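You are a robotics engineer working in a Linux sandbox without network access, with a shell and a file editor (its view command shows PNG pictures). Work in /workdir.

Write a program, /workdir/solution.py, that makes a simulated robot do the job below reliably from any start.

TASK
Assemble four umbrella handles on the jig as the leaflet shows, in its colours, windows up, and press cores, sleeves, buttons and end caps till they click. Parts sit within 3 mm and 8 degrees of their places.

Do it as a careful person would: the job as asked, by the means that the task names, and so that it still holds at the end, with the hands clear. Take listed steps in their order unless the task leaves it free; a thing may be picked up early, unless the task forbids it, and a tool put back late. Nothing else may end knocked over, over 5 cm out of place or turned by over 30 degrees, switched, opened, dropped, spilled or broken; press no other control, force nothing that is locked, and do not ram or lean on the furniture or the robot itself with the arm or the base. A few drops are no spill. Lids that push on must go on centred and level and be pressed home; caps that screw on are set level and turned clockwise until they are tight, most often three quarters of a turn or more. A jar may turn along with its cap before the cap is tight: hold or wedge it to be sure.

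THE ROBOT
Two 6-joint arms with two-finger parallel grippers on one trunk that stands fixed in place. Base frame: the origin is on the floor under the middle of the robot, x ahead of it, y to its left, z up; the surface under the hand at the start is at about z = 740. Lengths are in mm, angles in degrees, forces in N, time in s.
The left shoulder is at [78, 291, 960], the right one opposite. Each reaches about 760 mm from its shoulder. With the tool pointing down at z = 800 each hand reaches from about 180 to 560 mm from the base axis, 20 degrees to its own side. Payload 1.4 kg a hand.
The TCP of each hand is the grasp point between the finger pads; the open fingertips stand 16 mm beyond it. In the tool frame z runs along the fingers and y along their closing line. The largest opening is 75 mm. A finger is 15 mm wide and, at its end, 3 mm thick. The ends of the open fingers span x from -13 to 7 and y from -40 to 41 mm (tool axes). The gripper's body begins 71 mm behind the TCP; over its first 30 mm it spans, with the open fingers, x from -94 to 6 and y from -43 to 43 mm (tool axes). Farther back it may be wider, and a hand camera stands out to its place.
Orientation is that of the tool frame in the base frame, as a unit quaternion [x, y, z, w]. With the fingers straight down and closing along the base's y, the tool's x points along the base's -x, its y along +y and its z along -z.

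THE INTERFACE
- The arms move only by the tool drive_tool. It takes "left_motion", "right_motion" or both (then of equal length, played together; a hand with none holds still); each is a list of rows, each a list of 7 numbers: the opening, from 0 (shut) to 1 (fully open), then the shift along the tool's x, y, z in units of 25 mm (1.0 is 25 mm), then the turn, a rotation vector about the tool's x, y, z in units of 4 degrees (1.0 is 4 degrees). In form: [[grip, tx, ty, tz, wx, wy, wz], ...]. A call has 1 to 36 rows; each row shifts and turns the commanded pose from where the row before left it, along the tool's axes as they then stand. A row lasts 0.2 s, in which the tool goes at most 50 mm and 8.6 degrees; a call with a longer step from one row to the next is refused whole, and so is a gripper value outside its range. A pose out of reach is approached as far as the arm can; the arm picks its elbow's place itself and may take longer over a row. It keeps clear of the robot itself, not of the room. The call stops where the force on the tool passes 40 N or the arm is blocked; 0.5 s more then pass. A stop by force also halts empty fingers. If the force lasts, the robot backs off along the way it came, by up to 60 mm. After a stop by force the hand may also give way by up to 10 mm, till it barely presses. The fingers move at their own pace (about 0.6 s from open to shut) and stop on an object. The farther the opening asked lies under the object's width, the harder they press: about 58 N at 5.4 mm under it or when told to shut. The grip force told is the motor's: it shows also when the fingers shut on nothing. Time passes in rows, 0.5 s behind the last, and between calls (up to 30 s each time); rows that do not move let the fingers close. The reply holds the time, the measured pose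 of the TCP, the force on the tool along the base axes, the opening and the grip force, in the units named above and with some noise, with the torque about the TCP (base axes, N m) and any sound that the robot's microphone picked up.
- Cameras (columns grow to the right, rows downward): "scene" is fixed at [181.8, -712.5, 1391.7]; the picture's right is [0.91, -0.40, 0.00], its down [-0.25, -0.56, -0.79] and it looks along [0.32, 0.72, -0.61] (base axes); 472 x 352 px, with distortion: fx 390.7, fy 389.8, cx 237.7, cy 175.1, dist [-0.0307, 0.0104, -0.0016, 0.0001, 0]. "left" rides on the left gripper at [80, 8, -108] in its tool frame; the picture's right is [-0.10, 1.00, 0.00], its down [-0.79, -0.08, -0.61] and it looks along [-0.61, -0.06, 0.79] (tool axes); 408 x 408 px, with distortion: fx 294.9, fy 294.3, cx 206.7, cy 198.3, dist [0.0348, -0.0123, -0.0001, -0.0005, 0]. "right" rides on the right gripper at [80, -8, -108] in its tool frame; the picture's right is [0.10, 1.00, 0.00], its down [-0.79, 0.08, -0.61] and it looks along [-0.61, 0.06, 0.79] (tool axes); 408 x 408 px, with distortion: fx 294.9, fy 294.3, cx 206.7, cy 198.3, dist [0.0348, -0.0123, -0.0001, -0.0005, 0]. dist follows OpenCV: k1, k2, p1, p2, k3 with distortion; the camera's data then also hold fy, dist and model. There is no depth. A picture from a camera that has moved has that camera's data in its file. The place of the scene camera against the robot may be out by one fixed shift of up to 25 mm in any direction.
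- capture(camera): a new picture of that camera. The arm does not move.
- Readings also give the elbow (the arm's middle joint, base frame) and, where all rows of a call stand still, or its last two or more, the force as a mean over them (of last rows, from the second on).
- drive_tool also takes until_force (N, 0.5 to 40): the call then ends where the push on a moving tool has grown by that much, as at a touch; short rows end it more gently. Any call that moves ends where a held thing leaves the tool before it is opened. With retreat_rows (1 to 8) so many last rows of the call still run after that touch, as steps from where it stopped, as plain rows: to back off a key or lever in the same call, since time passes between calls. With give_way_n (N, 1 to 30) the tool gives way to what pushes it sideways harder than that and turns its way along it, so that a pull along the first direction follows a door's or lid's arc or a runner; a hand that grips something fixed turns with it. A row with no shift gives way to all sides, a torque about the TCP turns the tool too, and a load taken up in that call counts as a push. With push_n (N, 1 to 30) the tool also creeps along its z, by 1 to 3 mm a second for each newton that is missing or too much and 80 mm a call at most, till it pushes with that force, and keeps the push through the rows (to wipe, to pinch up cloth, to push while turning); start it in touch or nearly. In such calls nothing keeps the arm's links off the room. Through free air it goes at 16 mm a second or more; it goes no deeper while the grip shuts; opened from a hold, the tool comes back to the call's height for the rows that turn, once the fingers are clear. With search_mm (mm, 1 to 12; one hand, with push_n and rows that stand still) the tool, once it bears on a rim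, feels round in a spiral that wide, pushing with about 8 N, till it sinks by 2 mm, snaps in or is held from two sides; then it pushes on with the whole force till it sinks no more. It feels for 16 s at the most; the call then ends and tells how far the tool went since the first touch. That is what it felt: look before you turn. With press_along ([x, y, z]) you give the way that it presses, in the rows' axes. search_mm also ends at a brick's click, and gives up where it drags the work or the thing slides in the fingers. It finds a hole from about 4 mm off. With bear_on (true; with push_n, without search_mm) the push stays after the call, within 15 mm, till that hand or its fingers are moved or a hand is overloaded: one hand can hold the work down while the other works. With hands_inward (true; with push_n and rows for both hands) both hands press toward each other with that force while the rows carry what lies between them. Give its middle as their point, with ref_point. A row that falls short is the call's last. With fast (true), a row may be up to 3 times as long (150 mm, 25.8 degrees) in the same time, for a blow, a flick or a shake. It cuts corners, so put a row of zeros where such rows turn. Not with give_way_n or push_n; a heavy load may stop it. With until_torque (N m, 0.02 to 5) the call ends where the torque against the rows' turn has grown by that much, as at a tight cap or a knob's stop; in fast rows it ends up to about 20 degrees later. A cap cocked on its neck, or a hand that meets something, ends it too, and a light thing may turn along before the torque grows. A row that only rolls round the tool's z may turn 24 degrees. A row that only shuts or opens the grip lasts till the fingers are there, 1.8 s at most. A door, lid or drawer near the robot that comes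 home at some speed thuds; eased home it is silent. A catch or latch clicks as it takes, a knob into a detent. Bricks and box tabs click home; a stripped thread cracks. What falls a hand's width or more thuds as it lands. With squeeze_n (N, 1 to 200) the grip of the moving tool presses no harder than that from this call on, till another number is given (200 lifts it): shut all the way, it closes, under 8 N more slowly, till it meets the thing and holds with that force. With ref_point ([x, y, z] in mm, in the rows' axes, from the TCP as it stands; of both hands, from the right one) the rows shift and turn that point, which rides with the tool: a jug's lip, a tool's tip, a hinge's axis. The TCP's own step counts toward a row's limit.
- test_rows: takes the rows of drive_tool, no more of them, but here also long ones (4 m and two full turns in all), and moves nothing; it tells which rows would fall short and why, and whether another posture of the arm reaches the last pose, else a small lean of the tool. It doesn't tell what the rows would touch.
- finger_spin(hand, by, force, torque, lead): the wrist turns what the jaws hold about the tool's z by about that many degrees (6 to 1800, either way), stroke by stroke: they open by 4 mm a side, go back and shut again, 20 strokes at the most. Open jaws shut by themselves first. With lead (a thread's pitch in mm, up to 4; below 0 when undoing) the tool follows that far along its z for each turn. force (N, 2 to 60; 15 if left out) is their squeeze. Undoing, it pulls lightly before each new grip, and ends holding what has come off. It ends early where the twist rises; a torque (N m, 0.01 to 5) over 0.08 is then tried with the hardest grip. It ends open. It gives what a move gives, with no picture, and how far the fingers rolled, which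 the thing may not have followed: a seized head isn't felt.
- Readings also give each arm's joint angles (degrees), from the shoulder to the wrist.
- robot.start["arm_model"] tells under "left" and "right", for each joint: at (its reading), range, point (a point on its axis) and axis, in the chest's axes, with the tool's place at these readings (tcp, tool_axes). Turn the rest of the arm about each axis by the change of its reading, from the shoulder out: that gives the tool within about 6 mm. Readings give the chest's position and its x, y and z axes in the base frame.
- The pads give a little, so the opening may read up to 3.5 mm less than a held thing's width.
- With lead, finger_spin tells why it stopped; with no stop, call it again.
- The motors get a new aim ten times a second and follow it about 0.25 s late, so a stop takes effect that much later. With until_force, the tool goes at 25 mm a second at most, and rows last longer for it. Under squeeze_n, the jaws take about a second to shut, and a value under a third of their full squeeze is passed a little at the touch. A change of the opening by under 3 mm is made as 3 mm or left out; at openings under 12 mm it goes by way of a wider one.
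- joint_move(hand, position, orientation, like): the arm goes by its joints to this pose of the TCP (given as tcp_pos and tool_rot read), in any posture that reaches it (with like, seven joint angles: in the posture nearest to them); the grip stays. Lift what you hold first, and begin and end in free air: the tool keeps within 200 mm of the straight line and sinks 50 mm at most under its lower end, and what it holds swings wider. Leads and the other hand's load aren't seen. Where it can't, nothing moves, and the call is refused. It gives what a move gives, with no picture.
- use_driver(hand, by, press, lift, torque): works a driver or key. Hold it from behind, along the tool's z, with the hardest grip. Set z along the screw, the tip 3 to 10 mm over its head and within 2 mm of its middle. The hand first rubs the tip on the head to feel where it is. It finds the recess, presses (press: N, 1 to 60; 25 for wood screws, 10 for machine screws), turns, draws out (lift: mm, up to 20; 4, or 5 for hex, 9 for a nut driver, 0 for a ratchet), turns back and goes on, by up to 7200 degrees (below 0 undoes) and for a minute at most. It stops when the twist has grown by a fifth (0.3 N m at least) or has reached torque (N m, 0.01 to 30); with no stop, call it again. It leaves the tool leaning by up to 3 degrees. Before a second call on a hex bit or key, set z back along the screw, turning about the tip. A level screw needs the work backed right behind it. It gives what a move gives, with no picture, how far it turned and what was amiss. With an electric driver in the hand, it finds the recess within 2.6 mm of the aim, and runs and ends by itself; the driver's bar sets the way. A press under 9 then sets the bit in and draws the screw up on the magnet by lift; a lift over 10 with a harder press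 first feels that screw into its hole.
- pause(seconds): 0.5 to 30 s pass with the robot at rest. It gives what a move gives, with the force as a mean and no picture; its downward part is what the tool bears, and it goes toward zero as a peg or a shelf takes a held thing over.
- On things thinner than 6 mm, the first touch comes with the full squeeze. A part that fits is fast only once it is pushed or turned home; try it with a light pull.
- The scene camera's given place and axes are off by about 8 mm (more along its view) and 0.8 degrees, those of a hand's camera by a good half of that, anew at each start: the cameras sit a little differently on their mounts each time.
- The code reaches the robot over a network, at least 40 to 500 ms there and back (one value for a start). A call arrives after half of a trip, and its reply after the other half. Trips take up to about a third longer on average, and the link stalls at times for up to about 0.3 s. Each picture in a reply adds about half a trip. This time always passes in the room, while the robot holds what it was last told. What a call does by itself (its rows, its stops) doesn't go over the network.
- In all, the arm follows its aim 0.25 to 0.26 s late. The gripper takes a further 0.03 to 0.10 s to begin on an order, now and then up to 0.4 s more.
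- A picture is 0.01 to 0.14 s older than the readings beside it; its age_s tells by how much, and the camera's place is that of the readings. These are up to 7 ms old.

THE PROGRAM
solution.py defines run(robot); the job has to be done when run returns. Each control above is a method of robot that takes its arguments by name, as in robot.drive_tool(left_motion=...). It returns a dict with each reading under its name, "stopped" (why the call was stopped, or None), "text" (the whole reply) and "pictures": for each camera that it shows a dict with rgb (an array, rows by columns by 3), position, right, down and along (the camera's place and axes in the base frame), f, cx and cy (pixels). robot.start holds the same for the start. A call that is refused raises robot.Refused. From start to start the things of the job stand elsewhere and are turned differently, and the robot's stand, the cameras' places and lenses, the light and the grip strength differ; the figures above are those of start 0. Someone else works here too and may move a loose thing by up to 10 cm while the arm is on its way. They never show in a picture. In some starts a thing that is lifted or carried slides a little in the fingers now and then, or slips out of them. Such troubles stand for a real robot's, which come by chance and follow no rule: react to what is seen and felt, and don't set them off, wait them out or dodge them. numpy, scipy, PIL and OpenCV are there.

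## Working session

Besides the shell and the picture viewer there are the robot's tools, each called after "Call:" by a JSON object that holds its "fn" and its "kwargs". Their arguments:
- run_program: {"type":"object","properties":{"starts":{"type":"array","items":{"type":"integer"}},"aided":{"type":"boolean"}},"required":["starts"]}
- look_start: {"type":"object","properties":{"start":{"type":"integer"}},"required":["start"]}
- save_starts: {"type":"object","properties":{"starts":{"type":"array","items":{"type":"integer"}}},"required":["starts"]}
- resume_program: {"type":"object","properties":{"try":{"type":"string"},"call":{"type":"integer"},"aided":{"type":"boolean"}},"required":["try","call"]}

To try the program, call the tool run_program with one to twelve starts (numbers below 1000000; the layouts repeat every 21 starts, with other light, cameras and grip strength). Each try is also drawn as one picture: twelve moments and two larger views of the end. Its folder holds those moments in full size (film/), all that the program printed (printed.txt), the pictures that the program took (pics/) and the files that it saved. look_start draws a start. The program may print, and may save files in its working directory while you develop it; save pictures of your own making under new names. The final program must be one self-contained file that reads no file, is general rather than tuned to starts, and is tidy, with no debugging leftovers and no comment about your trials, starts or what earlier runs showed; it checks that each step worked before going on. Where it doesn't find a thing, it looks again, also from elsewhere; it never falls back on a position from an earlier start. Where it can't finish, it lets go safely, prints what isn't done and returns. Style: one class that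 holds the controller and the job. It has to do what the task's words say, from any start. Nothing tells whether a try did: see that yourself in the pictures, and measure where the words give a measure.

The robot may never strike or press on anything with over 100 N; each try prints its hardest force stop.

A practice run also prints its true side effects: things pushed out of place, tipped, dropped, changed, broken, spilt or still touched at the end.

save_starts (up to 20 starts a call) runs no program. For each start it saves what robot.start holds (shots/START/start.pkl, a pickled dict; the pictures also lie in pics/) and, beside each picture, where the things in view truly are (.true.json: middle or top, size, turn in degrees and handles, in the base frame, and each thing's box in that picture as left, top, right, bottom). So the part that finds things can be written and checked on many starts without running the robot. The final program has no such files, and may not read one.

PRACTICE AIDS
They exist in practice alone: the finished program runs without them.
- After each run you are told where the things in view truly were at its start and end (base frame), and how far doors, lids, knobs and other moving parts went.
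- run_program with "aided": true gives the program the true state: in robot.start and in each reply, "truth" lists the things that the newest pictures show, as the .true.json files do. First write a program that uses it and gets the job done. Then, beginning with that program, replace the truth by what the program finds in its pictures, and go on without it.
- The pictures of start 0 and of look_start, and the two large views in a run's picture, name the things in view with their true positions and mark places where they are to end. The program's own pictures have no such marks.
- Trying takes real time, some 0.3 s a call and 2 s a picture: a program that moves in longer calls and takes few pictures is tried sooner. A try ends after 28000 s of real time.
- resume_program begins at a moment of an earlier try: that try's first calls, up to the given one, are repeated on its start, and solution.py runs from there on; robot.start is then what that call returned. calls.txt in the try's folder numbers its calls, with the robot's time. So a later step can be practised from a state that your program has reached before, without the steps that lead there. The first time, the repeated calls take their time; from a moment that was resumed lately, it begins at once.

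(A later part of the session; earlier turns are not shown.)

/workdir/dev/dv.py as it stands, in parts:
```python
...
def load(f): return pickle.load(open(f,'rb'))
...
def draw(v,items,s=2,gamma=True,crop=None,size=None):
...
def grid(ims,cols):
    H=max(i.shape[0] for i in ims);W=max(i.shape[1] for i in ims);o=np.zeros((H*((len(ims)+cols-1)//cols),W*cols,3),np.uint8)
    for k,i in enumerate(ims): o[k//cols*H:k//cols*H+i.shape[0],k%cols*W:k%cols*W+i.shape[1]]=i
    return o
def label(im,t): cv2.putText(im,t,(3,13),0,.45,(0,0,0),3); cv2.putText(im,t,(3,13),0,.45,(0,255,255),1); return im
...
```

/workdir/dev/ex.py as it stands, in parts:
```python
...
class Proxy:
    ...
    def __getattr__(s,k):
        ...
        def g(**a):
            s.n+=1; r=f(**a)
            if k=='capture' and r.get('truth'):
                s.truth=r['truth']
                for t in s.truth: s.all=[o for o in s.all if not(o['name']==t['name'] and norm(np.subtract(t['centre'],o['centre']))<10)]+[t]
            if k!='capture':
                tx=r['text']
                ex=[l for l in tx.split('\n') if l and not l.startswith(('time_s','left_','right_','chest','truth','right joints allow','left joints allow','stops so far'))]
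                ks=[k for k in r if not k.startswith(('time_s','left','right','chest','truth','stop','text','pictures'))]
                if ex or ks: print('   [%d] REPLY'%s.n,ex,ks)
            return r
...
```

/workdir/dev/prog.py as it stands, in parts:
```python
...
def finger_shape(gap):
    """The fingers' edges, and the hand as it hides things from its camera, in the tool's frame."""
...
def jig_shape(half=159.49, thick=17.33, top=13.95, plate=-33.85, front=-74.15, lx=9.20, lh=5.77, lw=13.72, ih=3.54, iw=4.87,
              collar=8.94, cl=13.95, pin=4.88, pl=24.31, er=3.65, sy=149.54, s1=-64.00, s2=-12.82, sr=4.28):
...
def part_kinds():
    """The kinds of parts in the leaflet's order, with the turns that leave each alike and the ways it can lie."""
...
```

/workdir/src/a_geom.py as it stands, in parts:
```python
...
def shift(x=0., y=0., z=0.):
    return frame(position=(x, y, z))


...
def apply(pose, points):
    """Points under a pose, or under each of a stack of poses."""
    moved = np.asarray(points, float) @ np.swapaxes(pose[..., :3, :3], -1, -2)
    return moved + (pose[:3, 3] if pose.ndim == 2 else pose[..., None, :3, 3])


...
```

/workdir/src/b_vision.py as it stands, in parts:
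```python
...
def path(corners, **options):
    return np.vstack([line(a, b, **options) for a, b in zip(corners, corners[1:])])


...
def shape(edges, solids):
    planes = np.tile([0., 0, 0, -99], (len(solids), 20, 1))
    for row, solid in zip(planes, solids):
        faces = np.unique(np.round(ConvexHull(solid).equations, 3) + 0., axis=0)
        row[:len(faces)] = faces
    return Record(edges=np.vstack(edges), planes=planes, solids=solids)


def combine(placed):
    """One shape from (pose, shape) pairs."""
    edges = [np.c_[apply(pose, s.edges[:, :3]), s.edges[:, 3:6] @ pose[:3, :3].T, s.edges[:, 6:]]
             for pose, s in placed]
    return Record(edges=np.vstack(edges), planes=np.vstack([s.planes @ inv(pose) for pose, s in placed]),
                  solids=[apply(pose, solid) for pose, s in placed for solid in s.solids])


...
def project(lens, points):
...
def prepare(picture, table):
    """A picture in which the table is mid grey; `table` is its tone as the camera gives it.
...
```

```bash
cd /workdir && for s in 3 6 12; do echo "#### $s"; grep -v -e '^left jig' -e '^right jig' -e '   jig True' -e 'grip gap' runs/016_start$s/out.txt | cut -c1-200; done; tail -5 runs/016_start3/calls.txt | cut -c1-300
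```

```text
#### 3
STATE setup call 36 t 44.2
== core 3 left cost 0.0 [  2.43   0.     4.29   0.   -30.     0.  ] [ 305.75 -102.75  767.  ] cpu 0.0 call 36
   locate core Q 0.61 [-0.15 -1.45  3.1   0.05  0.01  0.35]
   locate core Q 0.62 [-0.45  0.25  0.51  0.22  0.9   0.1 ]
   locate core Q 0.64 [ 0.23  0.25  0.14 -0.    0.51 -0.13]
   settle 25.46 in 6
   [50] REPLY ['stopped in row 5 (left hand): the held thing left the tool; the commanded pose is now the measured one'] []
#### 6
   [1] REPLY ['head pan, tilt: [3.5, 63.6]'] ['head pan, tilt']
   [2] REPLY ['head pan, tilt: [3.5, 63.6]'] ['head pan, tilt']
   [3] REPLY ['head pan, tilt: [3.5, 63.6]'] ['head pan, tilt']
   [6] REPLY ['head pan, tilt: [3.5, 63.6]'] ['head pan, tilt']
   [9] REPLY ['head pan, tilt: [3.5, 63.6]'] ['head pan, tilt']
   [12] REPLY ['head pan, tilt: [3.5, 63.6]'] ['head pan, tilt']
   [15] REPLY ['head pan, tilt: [3.5, 63.6]'] ['head pan, tilt']
   [18] REPLY ['head pan, tilt: [3.5, 63.6]'] ['head pan, tilt']
   [19] REPLY ['head pan, tilt: [3.5, 63.6]'] ['head pan, tilt']
   [21] REPLY ['head pan, tilt: [3.5, 63.6]'] ['head pan, tilt']
   [23] REPLY ['head pan, tilt: [3.5, 63.6]'] ['head pan, tilt']
   [25] REPLY ['head pan, tilt: [3.5, 63.6]'] ['head pan, tilt']
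   [27] REPLY ['head pan, tilt: [3.5, 63.6]'] ['head pan, tilt']
   [29] REPLY ['head pan, tilt: [3.5, 63.6]'] ['head pan, tilt']
   [30] REPLY ['head pan, tilt: [3.5, 63.6]'] ['head pan, tilt']
   [32] REPLY ['head pan, tilt: [3.5, 63.6]'] ['head pan, tilt']
   [34] REPLY ['head pan, tilt: [3.5, 63.6]'] ['head pan, tilt']
   [36] REPLY ['head pan, tilt: [3.5, 63.6]'] ['head pan, tilt']
   [38] REPLY ['head pan, tilt: [3.5, 63.6]'] ['head pan, tilt']
STATE setup call 38 t 57.5
== core 3 left cost 0.0 [  2.43   0.     4.29   0.   -30.     0.  ] [ 317.61 -134.34  767.  ] cpu 0.1 call 38
   [39] REPLY ['head pan, tilt: [3.5, 63.6]'] ['head pan, tilt']
   locate core Q 0.49 [-0.28 -3.09  2.41 -0.41 -0.04  0.12]
   [41] REPLY ['head pan, tilt: [3.5, 63.6]'] ['head pan, tilt']
   locate core Q 0.43 [-0.58  0.54  0.76  0.41  0.54  0.63]
   [43] REPLY ['head pan, tilt: [3.5, 63.6]'] ['head pan, tilt']
   locate core Q 0.50 [-1.58 -0.52 -0.17  0.09  0.69 -0.15]
   [45] REPLY ['head pan, tilt: [3.5, 63.6]'] ['head pan, tilt']
   [46] REPLY ['head pan, tilt: [3.5, 63.6]'] ['head pan, tilt']
   [47] REPLY ['head pan, tilt: [3.5, 63.6]'] ['head pan, tilt']
   [48] REPLY ['head pan, tilt: [3.5, 63.6]'] ['head pan, tilt']
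   [49] REPLY ['head pan, tilt: [3.5, 63.6]'] ['head pan, tilt']
   [50] REPLY ['head pan, tilt: [3.5, 63.6]'] ['head pan, tilt']
   settle 0.77 in 6
   [51] REPLY ['head pan, tilt: [3.5, 63.6]'] ['head pan, tilt']
   [52] REPLY ['head pan, tilt: [3.5, 63.6]'] ['head pan, tilt']
   [54] REPLY ['head pan, tilt: [3.5, 63.6]'] ['head pan, tilt']
   [56] REPLY ['head pan, tilt: [3.5, 63.6]'] ['head pan, tilt']
   [57] REPLY ['head pan, tilt: [3.5, 63.6]'] ['head pan, tilt']
   [59] REPLY ['head pan, tilt: [3.5, 63.6]'] ['head pan, tilt']
   [61] REPLY ['head pan, tilt: [3.5, 63.6]'] ['head pan, tilt']
   [62] REPLY ['head pan, tilt: [3.5, 63.6]'] ['head pan, tilt']
   settle 0.48 in 2
   [64] REPLY ['head pan, tilt: [3.5, 63.6]'] ['head pan, tilt']
   settle 0.80 in 1
  lined [-11.84   0.23   0.4    0.14   0.34   0.3 ] [([421.0, -50.0, 781.0], 131.0, 91)]
STATE core3 call 65 t 91.3
   [66] REPLY ['head pan, tilt: [3.5, 63.6]'] ['head pan, tilt']
  slid 5.0 None [-5.18  0.8   0.19  0.27  0.46  0.17] [([427.0, -49.0, 782.0], 129.0, 91)]
   [68] REPLY ['head pan, tilt: [3.5, 63.6]'] ['head pan, tilt']
  slid 4.5 None [-5.1   0.47 -0.02  0.16  0.58  0.01] [([427.0, -49.0, 782.0], 125.0, 91)]
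   [70] REPLY ['head pan, tilt: [3.5, 63.6]'] ['head pan, tilt']
  slid 0.0 None [-1.29  0.71  0.29  0.17  0.68 -0.29] [([432.0, -49.0, 782.0], 121.0, 91)]
   [72] REPLY ['head pan, tilt: [3.5, 63.6]'] ['head pan, tilt']
  slid -1.0 None [-0.83  0.66  0.16  0.23  0.95 -0.41] [([432.0, -49.0, 782.0], 115.0, 91)]
   [74] REPLY ['head pan, tilt: [3.5, 63.6]'] ['head pan, tilt']
   [75] REPLY ['head pan, tilt: [3.5, 63.6]'] ['head pan, tilt']
   [76] REPLY ['head pan, tilt: [3.5, 63.6]'] ['head pan, tilt']
   [77] REPLY ['head pan, tilt: [3.5, 63.6]'] ['head pan, tilt']
   [78] REPLY ['head pan, tilt: [3.5, 63.6]'] ['head pan, tilt']
   [79] REPLY ['head pan, tilt: [3.5, 63.6]', 'heard: snap'] ['head pan, tilt', 'heard']
   [80] REPLY ['head pan, tilt: [3.5, 63.6]'] ['head pan, tilt']
   press True in 6
  pressed [ 0.83  0.98  0.1  -0.12  1.04  0.4 ] [([433.0, -50.0, 782.0], 95.0, 90)]
   [82] REPLY ['head pan, tilt: [3.5, 63.6]'] ['head pan, tilt']
  open [([433.0, -50.0, 782.0], 90.0, 90)]
   [84] REPLY ['head pan, tilt: [3.5, 63.6]'] ['head pan, tilt']
  after [([433.0, -50.0, 782.0], 90.0, 90)]
== catch 3 right cost 0.0 [ -0.76   0.    15.8    0.   -10.     0.  ] [ 287.61 -427.34  753.  ] cpu 0.0 call 85
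   [86] REPLY ['head pan, tilt: [3.5, 63.6]'] ['head pan, tilt']
   [87] REPLY ['head pan, tilt: [3.5, 63.6]'] ['head pan, tilt']
   locate catch Q 0.61 [-7.02 -3.49  0.39 -0.49 -0.17  0.29]
   [89] REPLY ['head pan, tilt: [3.5, 63.6]'] ['head pan, tilt']
   locate catch Q 0.62 [-0.64 -0.19  0.46 -0.45 -0.24 -0.48]
   [91] REPLY ['head pan, tilt: [3.5, 63.6]'] ['head pan, tilt']
   locate catch Q 0.57 [ 0.07  1.3  -0.11 -0.36 -0.39 -0.12]
   [93] REPLY ['head pan, tilt: [3.5, 63.6]'] ['head pan, tilt']
   settle 0.29 in 1
   [94] REPLY ['head pan, tilt: [3.5, 63.6]'] ['head pan, tilt']
   [95] REPLY ['head pan, tilt: [3.5, 63.6]'] ['head pan, tilt']
   [97] REPLY ['head pan, tilt: [3.5, 63.6]'] ['head pan, tilt']
   [99] REPLY ['head pan, tilt: [3.5, 63.6]'] ['head pan, tilt']
   [101] REPLY ['head pan, tilt: [3.5, 63.6]'] ['head pan, tilt']
   [103] REPLY ['head pan, tilt: [3.5, 63.6]'] ['head pan, tilt']
   [104] REPLY ['head pan, tilt: [3.5, 63.6]'] ['head pan, tilt']
   settle 0.88 in 2
   [106] REPLY ['head pan, tilt: [3.5, 63.6]'] ['head pan, tilt']
   [107] REPLY ['head pan, tilt: [3.5, 63.6]'] ['head pan, tilt']
   [108] REPLY ['head pan, tilt: [3.5, 63.6]'] ['head pan, tilt']
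   [109] REPLY ['head pan, tilt: [3.5, 63.6]'] ['head pan, tilt']
   [110] REPLY ['head pan, tilt: [3.5, 63.6]'] ['head pan, tilt']
   [111] REPLY ['head pan, tilt: [3.5, 63.6]'] ['head pan, tilt']
   settle 1.12 in 6
  lined [ 0.02  0.26 25.39 -0.31 -0.13 -0.1 ] [([443.0, -50.0, 809.0], 180.0, 4)]
STATE catch3 call 112 t 147.8
   [113] REPLY ['head pan, tilt: [3.5, 63.6]'] ['head pan, tilt']
  slid 19.0 None [ 0.59  1.22 20.27 -0.23 -0.26 -0.08] [([444.0, -49.0, 803.0], 180.0, 4)]
   [115] REPLY ['head pan, tilt: [3.5, 63.6]'] ['head pan, tilt']
  slid 17.2 None [ 0.28  1.44 17.61 -0.3  -0.14 -0.06] [([444.0, -49.0, 801.0], 180.0, 4)]
   [117] REPLY ['head pan, tilt: [3.5, 63.6]'] ['head pan, tilt']
  slid 11.5 None [ 1.3   0.99 12.87 -0.31 -0.15 -0.11] [([445.0, -49.0, 796.0], 180.0, 4)]
   [119] REPLY ['head pan, tilt: [3.5, 63.6]'] ['head pan, tilt']
  slid 10.5 None [ 0.81  1.38 12.37 -0.35 -0.1  -0.05] [([444.0, -49.0, 796.0], 180.0, 4)]
   [121] REPLY ['head pan, tilt: [3.5, 63.6]'] ['head pan, tilt']
  open [([444.0, -50.0, 786.0], -180.0, 1)]
   [123] REPLY ['head pan, tilt: [3.5, 63.6]'] ['head pan, tilt']
  after [([444.0, -50.0, 786.0], -180.0, 1)]
== sleeve 3 left cost 1.1 [ -8.93   0.     6.11   0.   -12.     0.  ] [280.61 469.66 770.  ] cpu 0.1 call 124
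   [125] REPLY ['head pan, tilt: [3.5, 63.6]'] ['head pan, tilt']
   [126] REPLY ['head pan, tilt: [3.5, 63.6]'] ['head pan, tilt']
   locate sleeve Q 0.68 [-4.48  3.88  0.96  0.04  0.9  -0.08]
   [128] REPLY ['head pan, tilt: [3.5, 63.6]'] ['head pan, tilt']
   locate sleeve Q 0.69 [-0.67 -0.12  0.62  0.39  0.31  0.1 ]
   [130] REPLY ['head pan, tilt: [3.5, 63.6]'] ['head pan, tilt']
   locate sleeve Q 0.64 [ 0.21 -0.53  0.24  0.09  0.02 -0.08]
   settle 0.42 in 0
   [132] REPLY ['head pan, tilt: [3.5, 63.6]'] ['head pan, tilt']
   [133] REPLY ['head pan, tilt: [3.5, 63.6]'] ['head pan, tilt']
   [135] REPLY ['head pan, tilt: [3.5, 63.6]'] ['head pan, tilt']
   jig False Q 0.42 [ 0. -0.  0.  0. -0.  0.]
   [137] REPLY ['head pan, tilt: [3.5, 63.6]'] ['head pan, tilt']
   [138] REPLY ['head pan, tilt: [3.5, 63.6]'] ['head pan, tilt']
   jig False Q 0.37 [-0.  0. -0.  0.  0. -0.]
   [140] REPLY ['head pan, tilt: [3.5, 63.6]'] ['head pan, tilt']
   jig False Q 0.27 [ 0.  0.  0. -0. -0. -0.]
   [142] REPLY ['head pan, tilt: [3.5, 63.6]'] ['head pan, tilt']
   [143] REPLY ['head pan, tilt: [3.5, 63.6]'] ['head pan, tilt']
   [144] REPLY ['head pan, tilt: [3.5, 63.6]'] ['head pan, tilt']
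   [145] REPLY ['head pan, tilt: [3.5, 63.6]'] ['head pan, tilt']
   [146] REPLY ['head pan, tilt: [3.5, 63.6]'] ['head pan, tilt']
   [147] REPLY ['head pan, tilt: [3.5, 63.6]'] ['head pan, tilt']
   settle 1.44 in 6
   jig False Q 0.45 [ 0. -0. -0. -0. -0.  0.]
   [149] REPLY ['head pan, tilt: [3.5, 63.6]'] ['head pan, tilt']
   [150] REPLY ['head pan, tilt: [3.5, 63.6]'] ['head pan, tilt']
   [151] REPLY ['head pan, tilt: [3.5, 63.6]'] ['head pan, tilt']
   [152] REPLY ['head pan, tilt: [3.5, 63.6]'] ['head pan, tilt']
   [153] REPLY ['head pan, tilt: [3.5, 63.6]'] ['head pan, tilt']
   [154] REPLY ['head pan, tilt: [3.5, 63.6]'] ['head pan, tilt']
   settle 2.78 in 6
   jig False Q 0.49 [0. 0. 0. 0. 0. 0.]
  lined [-31.2    1.41   1.16  -0.34   1.15   0.08] [([386.0, -47.0, 782.0], 30.0, 90)]
STATE sleeve3 call 155 t 201.8
   [156] REPLY ['head pan, tilt: [3.5, 63.6]'] ['head pan, tilt']
  slid 25.6 None [-25.51  -0.64   1.56  -0.49   1.07   0.08] [([392.0, -49.0, 782.0], 60.0, 90)]
   [158] REPLY ['head pan, tilt: [3.5, 63.6]'] ['head pan, tilt']
  slid 14.8 None [-13.87  -1.65   2.15  -0.71   1.05   0.09] [([403.0, -50.0, 783.0], 69.0, 90)]
   [160] REPLY ['head pan, tilt: [3.5, 63.6]'] ['head pan, tilt']
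  slid 0.0 None [-2.59 -2.45  1.93 -0.47  1.58 -0.1 ] [([414.0, -50.0, 783.0], 25.0, 89)]
   [162] REPLY ['head pan, tilt: [3.5, 63.6]'] ['head pan, tilt']
  slid -1.0 None [-3.66 -2.27  2.85  0.09  2.66 -0.14] [([414.0, -50.0, 783.0], -7.0, 88)]
   [164] REPLY ['head pan, tilt: [3.5, 63.6]'] ['head pan, tilt']
   [165] REPLY ['head pan, tilt: [3.5, 63.6]'] ['head pan, tilt']
   [166] REPLY ['head pan, tilt: [3.5, 63.6]'] ['head pan, tilt']
   [167] REPLY ['head pan, tilt: [3.5, 63.6]'] ['head pan, tilt']
   [168] REPLY ['head pan, tilt: [3.5, 63.6]'] ['head pan, tilt']
   [169] REPLY ['head pan, tilt: [3.5, 63.6]'] ['head pan, tilt']
   [170] REPLY ['head pan, tilt: [3.5, 63.6]'] ['head pan, tilt']
   [171] REPLY ['head pan, tilt: [3.5, 63.6]'] ['head pan, tilt']
   [172] REPLY ['head pan, tilt: [3.5, 63.6]'] ['head pan, tilt']
   press False in 8
  pressed [-2.94 -2.18  1.94 -0.05  2.77  0.08] [([414.0, -50.0, 783.0], -2.0, 88)]
   [174] REPLY ['head pan, tilt: [3.5, 63.6]'] ['head pan, tilt']
  open [([413.0, -50.0, 779.0], -169.0, 95)]
   [176] REPLY ['head pan, tilt: [3.5, 63.6]'] ['head pan, tilt']
  after [([413.0, -50.0, 779.0], -169.0, 95)]
== button 3 right cost 0.1 [-0.16  0.   16.16  0.   -5.    0.  ] [ 258.61 -346.34  744.  ] cpu 0.1 call 177
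   [178] REPLY ['head pan, tilt: [3.5, 63.6]'] ['head pan, tilt']
   [179] REPLY ['head pan, tilt: [3.5, 63.6]'] ['head pan, tilt']
   locate button Q 0.92 [-6.47  4.54  0.43  0.46 -0.3   0.81]
   [181] REPLY ['head pan, tilt: [3.5, 63.6]'] ['head pan, tilt']
   locate button Q 0.92 [-0.27 -0.38  0.05  0.89 -0.04 -0.44]
   [183] REPLY ["right hand out of reach, approached as far as the arm can: row 3 (row 3: the arm would meet the robot's body; short by 7.0 mm and 0.0 degrees)", 'head pan, tilt: [3.5, 63.6]'] ['head 
   locate button Q 0.93 [ 0.43  0.13 -0.1   0.33 -0.42 -0.2 ]
   [185] REPLY ["right hand out of reach, approached as far as the arm can: row 1 (row 1: the arm would meet the robot's body; short by 4.0 mm and 1.0 degrees)", 'head pan, tilt: [3.5, 63.6]'] ['head 
   [186] REPLY ["right hand out of reach, approached as far as the arm can: row 1 (row 1: the arm would meet the robot's body; short by 3.0 mm and 1.0 degrees)", 'head pan, tilt: [3.5, 63.6]'] ['head 
   [187] REPLY ['head pan, tilt: [3.5, 63.6]'] ['head pan, tilt']
   [188] REPLY ['head pan, tilt: [3.5, 63.6]'] ['head pan, tilt']
   [189] REPLY ['head pan, tilt: [3.5, 63.6]'] ['head pan, tilt']
   [190] REPLY ['head pan, tilt: [3.5, 63.6]'] ['head pan, tilt']
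   settle 13.15 in 6
   [191] REPLY ['head pan, tilt: [3.5, 63.6]'] ['head pan, tilt']
   [192] REPLY ['head pan, tilt: [3.5, 63.6]'] ['head pan, tilt']
   [194] REPLY ['head pan, tilt: [3.5, 63.6]'] ['head pan, tilt']
   [196] REPLY ['head pan, tilt: [3.5, 63.6]'] ['head pan, tilt']
   [198] REPLY ['head pan, tilt: [3.5, 63.6]'] ['head pan, tilt']
   [200] REPLY ['head pan, tilt: [3.5, 63.6]'] ['head pan, tilt']
   [201] REPLY ['head pan, tilt: [3.5, 63.6]'] ['head pan, tilt']
   [202] REPLY ['head pan, tilt: [3.5, 63.6]'] ['head pan, tilt']
   [203] REPLY ['head pan, tilt: [3.5, 63.6]'] ['head pan, tilt']
   [204] REPLY ['head pan, tilt: [3.5, 63.6]'] ['head pan, tilt']
   [205] REPLY ['head pan, tilt: [3.5, 63.6]'] ['head pan, tilt']
   settle 9.71 in 6
   [207] REPLY ['head pan, tilt: [3.5, 63.6]'] ['head pan, tilt']
   [208] REPLY ['head pan, tilt: [3.5, 63.6]'] ['head pan, tilt']
   [209] REPLY ['head pan, tilt: [3.5, 63.6]'] ['head pan, tilt']
   [210] REPLY ['head pan, tilt: [3.5, 63.6]'] ['head pan, tilt']
   [211] REPLY ['head pan, tilt: [3.5, 63.6]'] ['head pan, tilt']
   [212] REPLY ['head pan, tilt: [3.5, 63.6]'] ['head pan, tilt']
   settle 9.46 in 6
  lined [-3.04 -4.1   7.96 -4.02  1.3   0.41] []
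STATE button3 call 213 t 273.6
   [214] REPLY ['head pan, tilt: [3.5, 63.6]'] ['head pan, tilt']
  slid 2.8 None [-7.52 -3.33  6.38 -4.49  2.04  0.76] []
   [216] REPLY ['head pan, tilt: [3.5, 63.6]'] ['head pan, tilt']
  slid 1.5 None [-12.04  -2.84   3.09  -5.02   2.83   1.08] []
   [218] REPLY ['head pan, tilt: [3.5, 63.6]'] ['head pan, tilt']
  slid 0.0 None [-17.92  -3.41   1.36  -5.66   3.81   1.33] []
   [220] REPLY ['head pan, tilt: [3.5, 63.6]'] ['head pan, tilt']
  slid -1.0 None [-22.43  -4.52   0.38  -6.26   4.73   1.55] []
   [222] REPLY ['head pan, tilt: [3.5, 63.6]'] ['head pan, tilt']
  open []
   [224] REPLY ['head pan, tilt: [3.5, 63.6]'] ['head pan, tilt']
  after []
   [226] REPLY ['head pan, tilt: [3.5, 63.6]'] ['head pan, tilt']
   [227] REPLY ['head pan, tilt: [3.5, 63.6]'] ['head pan, tilt']
   [228] REPLY ['head pan, tilt: [3.5, 63.6]'] ['head pan, tilt']
   [229] REPLY ['head pan, tilt: [3.5, 63.6]'] ['head pan, tilt']
   [230] REPLY ['head pan, tilt: [3.5, 63.6]'] ['head pan, tilt']
   [231] REPLY ['head pan, tilt: [3.5, 63.6]'] ['head pan, tilt']
   [232] REPLY ['head pan, tilt: [3.5, 63.6]'] ['head pan, tilt']
   [233] REPLY ['head pan, tilt: [3.5, 63.6]'] ['head pan, tilt']
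   settle 4.13 in 6
   [234] REPLY ['head pan, tilt: [3.5, 63.6]'] ['head pan, tilt']
  tip [-3.78  1.43 -0.08]
   [235] REPLY ['head pan, tilt: [3.5, 63.6]'] ['head pan, tilt']
   [236] REPLY ['head pan, tilt: [3.5, 63.6]'] ['head pan, tilt']
   [237] REPLY ['head pan, tilt: [3.5, 63.6]'] ['head pan, tilt']
   [238] REPLY ['head pan, tilt: [3.5, 63.6]'] ['head pan, tilt']
   [239] REPLY ['head pan, tilt: [3.5, 63.6]'] ['head pan, tilt']
   [240] REPLY ['head pan, tilt: [3.5, 63.6]'] ['head pan, tilt']
   [241] REPLY ['head pan, tilt: [3.5, 63.6]'] ['head pan, tilt']
   [242] REPLY ['head pan, tilt: [3.5, 63.6]'] ['head pan, tilt']
   [243] REPLY ['head pan, tilt: [3.5, 63.6]'] ['head pan, tilt']
   press False in 8
  tip [-5.02  5.9  -0.1 ]
   [244] REPLY ['head pan, tilt: [3.5, 63.6]'] ['head pan, tilt']
  after []
NO PLAN cap 3
STATE end call 245 t 310.9
#### 12
STATE setup call 36 t 45.8
== core 3 right cost 0.0 [  2.43   0.     4.29   0.   -30.     0.  ] [332.6  -95.53 767.  ] cpu 0.1 call 36
   locate core Q 0.64 [-1.05  0.51  0.06 -0.2  -0.36  0.03]
   locate core Q 0.62 [-0.06 -1.79  0.55 -0.13  0.81  0.17]
   locate core Q 0.60 [-0.47  0.62  0.28 -0.49  0.26  0.09]
   settle 0.99 in 3
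   settle 1.60 in 6
   settle 1.41 in 6
  lined [-12.57  -0.35   0.75   1.67   0.93   0.67] [([472.0, -100.0, 782.0], -91.0, 90)]
STATE core3 call 69 t 78.2
  slid 5.0 None [-4.33 -0.75  1.12  1.46  0.98  0.75] [([480.0, -100.0, 782.0], -91.0, 90)]
  slid 4.5 None [-4.56 -0.39  1.28  1.48  0.97  0.77] [([480.0, -100.0, 782.0], -90.0, 90)]
  slid 0.0 None [-2.8  -0.64  1.18  1.09  1.76  1.02] [([482.0, -100.0, 782.0], -79.0, 89)]
  slid -1.0 None [-3.04 -0.74  1.43  0.59  2.62  1.29] [([482.0, -100.0, 782.0], -64.0, 88)]
   [84] REPLY ['heard: snap'] ['heard']
   press True in 7
  pressed [-1.19 -1.22  1.08  0.88  2.4   1.16] [([483.0, -100.0, 782.0], -90.0, 90)]
  open [([483.0, -100.0, 782.0], -90.0, 90)]
  after [([483.0, -100.0, 782.0], -90.0, 90)]
== catch 3 right cost 0.0 [ -0.76   0.    15.8    0.   -10.     0.  ] [ 366.56 -455.92  753.  ] cpu 0.1 call 90
   locate catch Q 0.62 [-4.52 -0.56 -0.31  0.   -0.47  0.12]
   locate catch Q 0.55 [-0.3  -0.53  0.28 -0.36 -0.27 -0.28]
   locate catch Q 0.58 [-0.53 -0.15  0.24 -0.21 -0.29 -0.12]
   settle 0.76 in 2
   settle 2.39 in 6
   settle 0.74 in 3
  lined [-0.84 -0.22 25.15 -0.38 -0.7  -1.55] [([494.0, -100.0, 809.0], 0.0, 2)]
STATE catch3 call 118 t 126.8
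  slid 19.0 None [ 0.36  0.68 22.06 -0.17 -1.2  -1.49] [([495.0, -100.0, 805.0], 0.0, 2)]
  slid 17.2 None [ 0.5   0.45 20.23 -0.16 -1.2  -1.68] [([495.0, -100.0, 804.0], 0.0, 2)]
  slid 11.5 None [ 0.36  0.46 18.65 -0.14 -1.23 -1.72] [([495.0, -100.0, 802.0], -1.0, 2)]
  slid 10.5 None [ 0.37  0.43 18.69 -0.14 -1.23 -1.73] [([495.0, -100.0, 802.0], -1.0, 2)]
  open [([494.0, -99.0, 786.0], 0.0, 3)]
  after [([494.0, -99.0, 786.0], 0.0, 3)]
== sleeve 3 left cost 0.0 [-10.57   0.     4.29   0.   -30.     0.  ] [353.56 423.08 770.  ] cpu 0.0 call 130
   locate sleeve Q 0.75 [-4.47  4.65  2.44  0.57  0.91 -0.25]
   locate sleeve Q 0.73 [-0.1  -0.52 -0.28  0.01  0.33 -0.08]
   locate sleeve Q 0.66 [ 0.39 -0.9  -0.54  0.37 -0.79 -0.04]
   settle 2.38 in 6
   jig False Q 0.52 [ 0.  0.  0.  0.  0. -0.]
   jig False Q 0.37 [ 0.  0.  0.  0.  0. -0.]
   jig False Q 0.50 [ 0.  0. -0.  0.  0.  0.]
   settle 0.68 in 4
   jig False Q 0.41 [ 0. -0. -0.  0.  0. -0.]
   settle 0.64 in 6
   jig False Q 0.49 [ 0.  0.  0.  0.  0. -0.]
  lined [-32.     0.53   0.46  -0.4    0.26   0.02] [([436.0, -98.0, 779.0], 79.0, 90)]
STATE sleeve3 call 165 t 177.0
  slid 25.6 None [-31.09   1.1   -0.32  -0.16   1.17  -0.61] [([438.0, -97.0, 779.0], 12.0, 89)]
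  slid 14.8 None [-31.44   3.44   0.78   1.23   3.67  -1.77] [([437.0, -96.0, 780.0], -19.0, 87)]
  slid 0.0 None [-32.3    3.94  -2.25   2.96   9.06  -3.81] [([435.0, -95.0, 777.0], -20.0, 81)]
  slid -1.0 None [-22.32   4.95   5.34   4.34  12.93  -4.76] [([434.0, -94.0, 781.0], -21.0, 77)]
   press False in 8
  pressed [-23.35   3.45   0.04   4.18  12.9   -4.87] [([435.0, -94.0, 777.0], -30.0, 82)]
  open [([438.0, -94.0, 767.0], 128.0, 101)]
  after [([437.0, -98.0, 766.0], 180.0, 100)]
== button 3 right cost 0.0 [ -0.76   0.    16.5    0.   -10.     0.  ] [ 299.56 -425.92  744.  ] cpu 0.2 call 187
46 56.1 s drive_tool
47 57.1 s drive_tool
48 58.1 s drive_tool
49 59.6 s drive_tool
50 61.8 s drive_tool
```

```bash
cd /workdir && cat dev/dv.py dev/show.py; ls runs/016_start6 | tr '\n' ' '
```

```text
import os; os.environ["OPENBLAS_NUM_THREADS"]="1"
import sys,pickle,glob,inspect,time
from prog import *
cv2.setNumThreads(1)
np.set_printoptions(precision=2,suppress=True,linewidth=200)
def load(f): return pickle.load(open(f,'rb'))
def campose(p): return frame(Rotation.from_matrix(np.c_[p['right'],p['down'],p['along']]).as_matrix(),p['position'])
NOM={'right':twist([80.37,-8.28,-107.76,-30.58,-27.75,81.13]),'left':twist([78.79,7.66,-107.94,-28.45,-31.37,91.8])}
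def draw(v,items,s=2,gamma=True,crop=None,size=None):
    im=v.lens['rgb'][:,:,::-1]
    if gamma: im=(255*(im/255.)**.6).astype(np.uint8)
    im=cv2.resize(np.ascontiguousarray(im),None,fx=s,fy=s,interpolation=cv2.INTER_CUBIC)
    for it in items:
        T,m=it[:2]; col=it[2] if len(it)>2 else (0,255,0)
        e=visible(v,T,m,it[3] if len(it)>3 else None)[0]
        for u in project(v.lens,apply(T,e[:,:3])): cv2.circle(im,tuple(np.round(((u+.5)*s-.5)*16).astype(int)),11,col,-1,cv2.LINE_AA,4)
    if size:
        c=project(v.lens,items[0][0][:3,3]) if crop is None else np.array(crop)
        im=cv2.getRectSubPix(im,(size,size),tuple(map(float,c*s)))
    return np.ascontiguousarray(im[::-1,::-1])
def grid(ims,cols):
    H=max(i.shape[0] for i in ims);W=max(i.shape[1] for i in ims);o=np.zeros((H*((len(ims)+cols-1)//cols),W*cols,3),np.uint8)
    for k,i in enumerate(ims): o[k//cols*H:k//cols*H+i.shape[0],k%cols*W:k%cols*W+i.shape[1]]=i
    return o
def label(im,t): cv2.putText(im,t,(3,13),0,.45,(0,0,0),3); cv2.putText(im,t,(3,13),0,.45,(0,255,255),1); return im
def shapefit(items,build,fixed=(),widths=(2,1.5,1,1,1),sd=1.,par=None):
    """items: dict(v,T,T0,cov,[blk]); optimises poses T and the keyword parameters of build"""
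    p0={k:v.default for k,v in inspect.signature(build).parameters.items()}; p0.update(par or {}); par=dict(p0); names=[k for k in par if k not in fixed]; N=len(names)
    for w in widths:
        m=build(**par); ms=[build(**{**par,k:par[k]+1e-3}) for k in names]
        H=np.eye(N)/sd**2; g=np.array([p0[k]-par[k] for k in names])/sd**2; back=[]; allr=[]
        for d in items:
            v,T=d['v'],d['T']; e,ix=visible(v,T,m,d.get('blk'))
            if len(e)<8: continue
            u,n,Jp=outline(v,T,e); r,q=match(v,u,n,w); Js=[]
            for m2 in ms:
                if len(m2.edges)!=len(m.edges): Js.append(0*r); continue
                de=(m2.edges-m.edges)[ix]/1e-3; dirn=(e[:,:3]-m.edges[ix,:3])/np.where(e[:,6:7]==0,1,e[:,6:7])
                Js.append((Jp[:,:3]*(de[:,:3]+dirn*de[:,6:7])).sum(1))
            Js=np.stack(Js,1); ww=e[:,7]*q/(1+(2*r/w)**2)/(.7*w)**2; I=inv(d['cov'])
            A=Jp.T@(Jp*ww[:,None])+I; B=Jp.T@(Js*ww[:,None]); b=Jp.T@(ww*r)+I@untwist(inv(T)@d['T0'])
            H+=Js.T@(Js*ww[:,None])-B.T@inv(A)@B; g+=Js.T@(ww*r)-B.T@inv(A)@b; back.append((d,A,B,b)); allr.append(np.c_[ix,r,q])
            d['Q']=e[:,7]@(q*np.exp(-.5*(r/.8)**2))/e[:,7].sum()
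        s=np.linalg.solve(H,g)
        for k,x in zip(names,s): par[k]+=x
        for d,A,B,b in back: d['T']=d['T']@twist(np.linalg.solve(A,b-B@s))
    print(', '.join('%s=%.2f'%(k,par[k]) for k in par)); print('  sd',np.sqrt(np.diag(inv(H)))); print('  Q',np.percentile([d.get('Q',0) for d in items],[0,10,50,90]))
    return par,np.vstack(allr)
import sys,cv2,numpy as np,pickle
# usage: show.py out scale cols rot(0/1) files[:crop]
out=sys.argv[1]; s=float(sys.argv[2]); cols=int(sys.argv[3]); rot=int(sys.argv[4])
ims=[]
for f in sys.argv[5:]:
    crop=None
    if ':' in f:
        f,c=f.split(':'); crop=[int(v) for v in c.split(',')]
    im=cv2.imread(f) if not f.endswith('pkl') else pickle.load(open(f,'rb'))['pic']['rgb'][:,:,::-1]
    if crop: im=im[crop[1]:crop[3],crop[0]:crop[2]]
    if rot&1: im=im[::-1,::-1]
    if rot&2: im=(255*(im/255.)**0.55).astype(np.uint8)
    im=cv2.resize(np.ascontiguousarray(im),None,fx=s,fy=s,interpolation=cv2.INTER_CUBIC)
    cv2.putText(im,f.split('/')[-1][:-4],(3,14),0,0.5,(0,255,255),1)
    ims.append(im)
H=max(i.shape[0] for i in ims);W=max(i.shape[1] for i in ims)
rows=(len(ims)+cols-1)//cols
o=np.zeros((H*rows,W*cols,3),np.uint8)
for k,i in enumerate(ims): o[k//cols*H:k//cols*H+i.shape[0],k%cols*W:k%cols*W+i.shape[1]]=i
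cv2.imwrite(out,o)
calls.txt cap_001_loc_core.pkl cap_002_loc_core.pkl cap_003_loc_core.pkl cap_004_grip_core.pkl cap_005_grip_core.pkl cap_006_grip_core.pkl cap_007_grip_core.pkl cap_008_grip_core.pkl cap_009_grip_core.pkl cap_010_in_core.pkl cap_011_in_core.pkl cap_012_in_core.pkl cap_013_in_core.pkl cap_014_open_core.pkl cap_015_after_core.pkl cap_016_loc_catch.pkl cap_017_loc_catch.pkl cap_018_loc_catch.pkl cap_019_grip_catch.pkl cap_020_grip_catch.pkl cap_021_grip_catch.pkl cap_022_grip_catch.pkl cap_023_grip_catch.pkl cap_024_grip_catch.pkl cap_025_in_catch.pkl cap_026_in_catch.pkl cap_027_in_catch.pkl cap_028_in_catch.pkl cap_029_open_catch.pkl cap_030_after_catch.pkl cap_031_loc_sleeve.pkl cap_032_loc_sleeve.pkl cap_033_loc_sleeve.pkl cap_034_grip_sleeve.pkl cap_035_grip_sleeve.pkl cap_036_grip_sleeve.pkl cap_037_grip_sleeve.pkl cap_038_grip_sleeve.pkl cap_039_grip_sleeve.pkl cap_040_in_sleeve.pkl cap_041_in_sleeve.pkl cap_042_in_sleeve.pkl cap_043_in_sleeve.pkl cap_044_open_sleeve.pkl cap_045_after_sleeve.pkl cap_046_loc_button.pkl cap_047_loc_button.pkl cap_048_loc_button.pkl cap_049_grip_button.pkl cap_050_grip_button.pkl cap_051_grip_button.pkl cap_052_grip_button.pkl cap_053_grip_button.pkl cap_054_grip_button.pkl cap_055_in_button.pkl cap_056_in_button.pkl cap_057_in_button.pkl cap_058_in_button.pkl cap_059_open_button.pkl cap_060_after_button.pkl cap_061_after_button.pkl film film.png log.pkl out.txt pics printed.txt solution.py state_button3.pkl state_catch3.pkl state_core3.pkl state_end.pkl state_setup.pkl state_sleeve3.pkl 
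```

```bash
cd /workdir && sed -i "s/'right joints allow','left joints allow','stops so far'/'right joints allow','left joints allow','stops so far','head pan'/; s/'truth','stop','text','pictures'/'truth','stop','text','pictures','head'/" dev/ex.py && cat > tmp/v1.py <<'E'
import sys;sys.path.insert(0,'/workdir/dev')
from dv import *
def view(f):
    d=load(f); v=prepare(d['pic'],d['table']); v.pose=d['pose']; v.blockers=finger_shape(d['gap']).planes@d['camera']; return d,v
if __name__=='__main__':
    out,s,cols,size=sys.argv[1],float(sys.argv[2]),int(sys.argv[3]),int(sys.argv[4]); ims=[]
    for pat in sys.argv[5:]:
        for f in sorted(glob.glob(pat)):
            d,v=view(f); c=project(v.lens,apply(inv(d['camera']),(0,0,12)))
            ims.append(label(draw(v,[],s,crop=c,size=size),f.split('/')[1][4:]+' '+f.split('/')[-1][4:-4]))
    cv2.imwrite(out,grid(ims,cols))
E
python tmp/v1.py tmp/a.png 2.6 4 380 'runs/016_start6/cap_024*' 'runs/016_start6/cap_028*' 'runs/016_start6/cap_029*' 'runs/016_start6/cap_030*' 'runs/016_start0/cap_024*' 'runs/016_start0/cap_028*' 'runs/016_start12/cap_024*' 'runs/016_start12/cap_028*'
```

```text
(no output)
```

View /workdir/tmp/a.png

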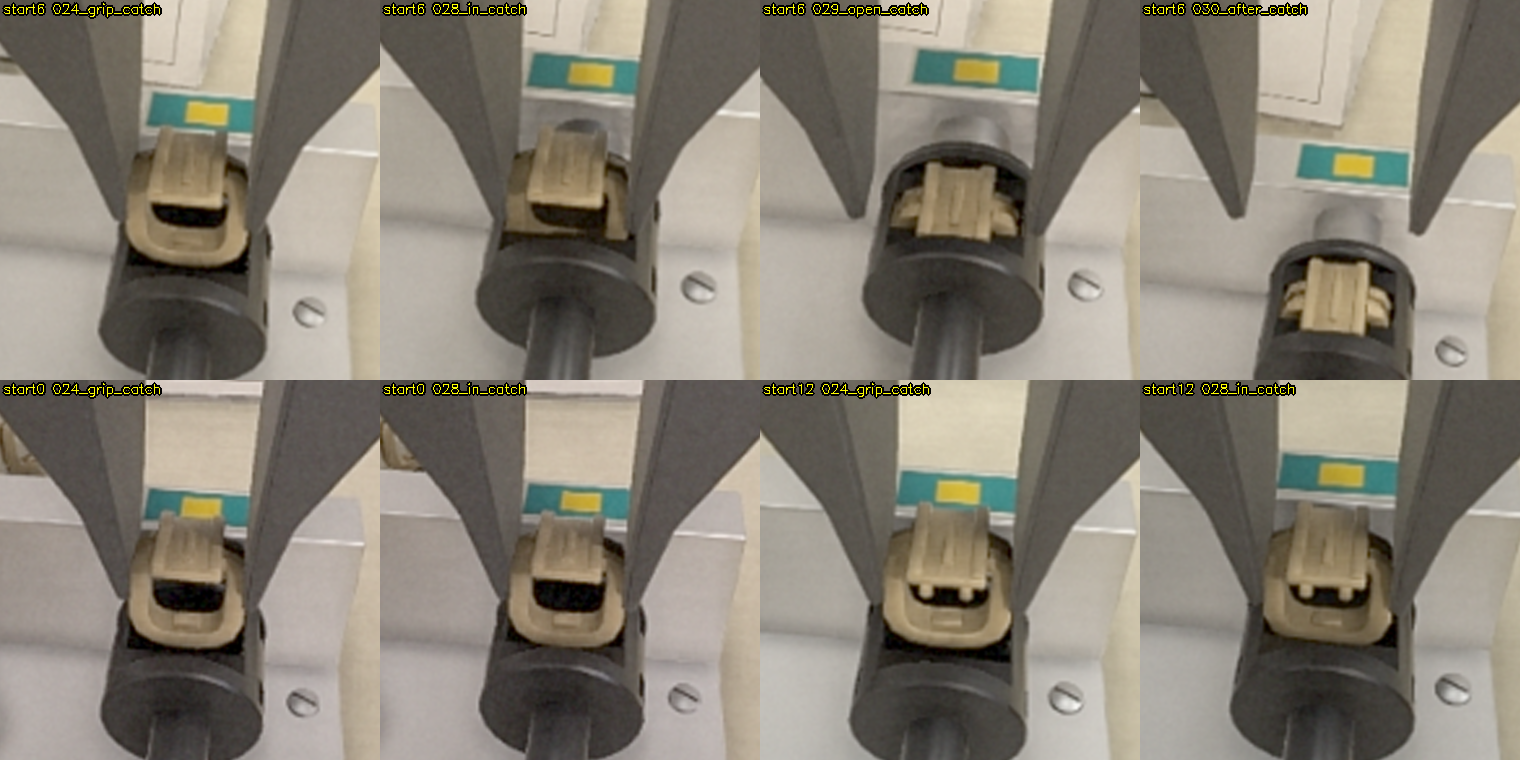

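```bash
cd /workdir && cat > tmp/v2.py <<'E'
from v1 import *
ims=[]
for f in sys.argv[1:]:
    f=glob.glob(f)[0]; d,v=view(f); K=part_kinds(); W=combine([(np.eye(4),jig_shape()),(shift(y=PEGS[3])@shift(*K['core'].seat),K['core'].shape)])
    G=inv(d['camera'])@d['grip']; it=[(inv(v.pose)@d['jig'],W,(0,255,0),K['sleeve'].shape.planes@inv(G)),(G,K['sleeve'].shape,(0,0,255))]
    ims.append(label(draw(v,it,1.3),f.split('/')[1][4:]+' '+f.split('/')[-1][4:-4]))
cv2.imwrite('/workdir/tmp/a.png',grid(ims,3))
E
PYTHONPATH=tmp python tmp/v2.py 'runs/016_start6/cap_035*' 'runs/016_start6/cap_039*' 'runs/016_start6/cap_043*' 'runs/016_start12/cap_035*' 'runs/016_start12/cap_039*' 'runs/016_start6/cap_045*'
```

```text
Traceback (most recent call last):
  File "/workdir/tmp/v2.py", line 1, in <module>
    from v1 import *
  File "/workdir/tmp/v1.py", line 2, in <module>
    from dv import *
  File "/workdir/dev/dv.py", line 3, in <module>
    from prog import *
  File "/workdir/dev/prog.py", line 9, in <module>
    import cv2
ModuleNotFoundError: No module named 'cv2'
```

View /workdir/tmp/a.png

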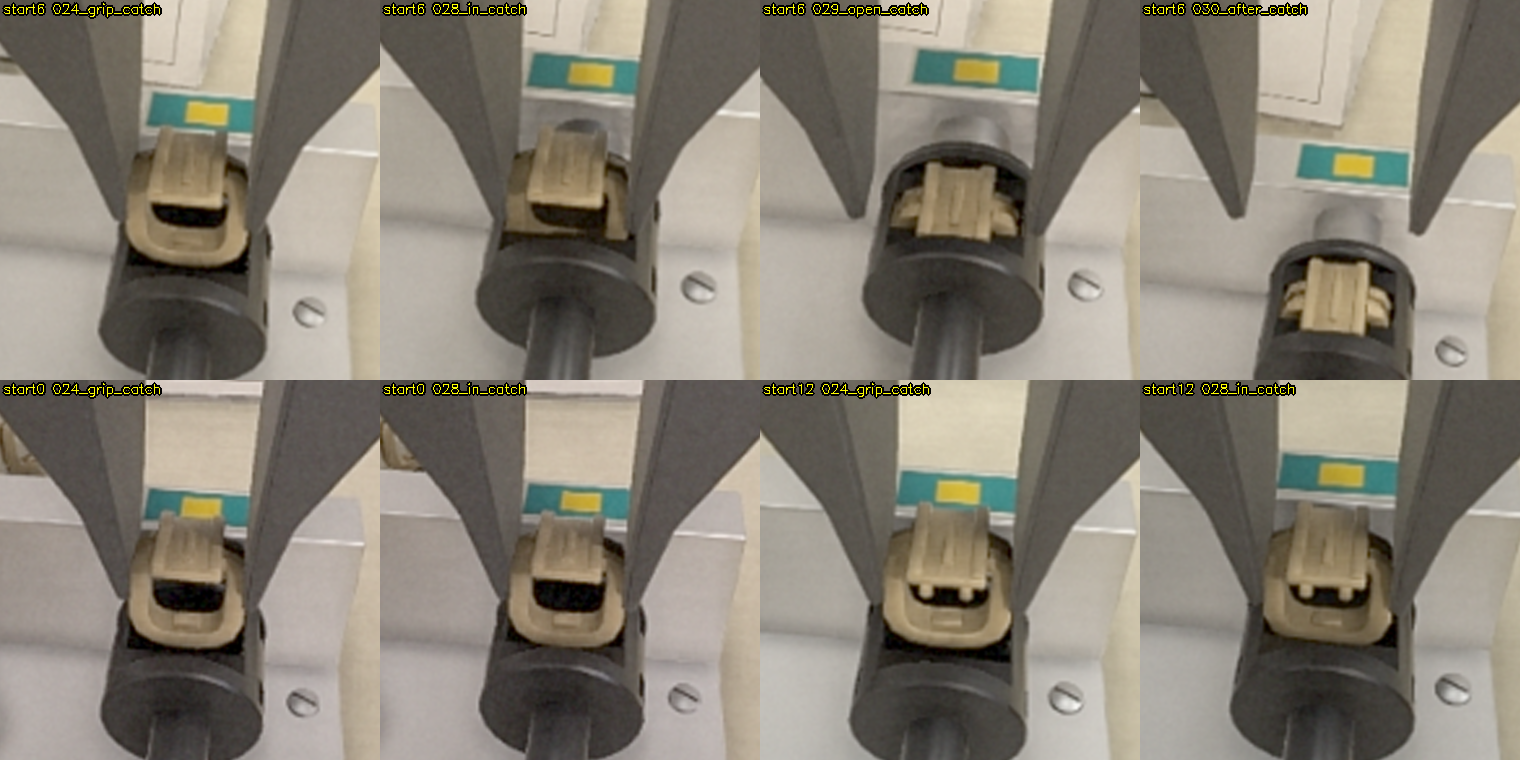

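```bash
cd /workdir && python tmp/v2.py 'runs/016_start6/cap_035*' 'runs/016_start6/cap_039*' 'runs/016_start6/cap_043*' 'runs/016_start12/cap_035*' 'runs/016_start12/cap_039*' 'runs/016_start6/cap_045*' && echo ok
```

```text
ok
```

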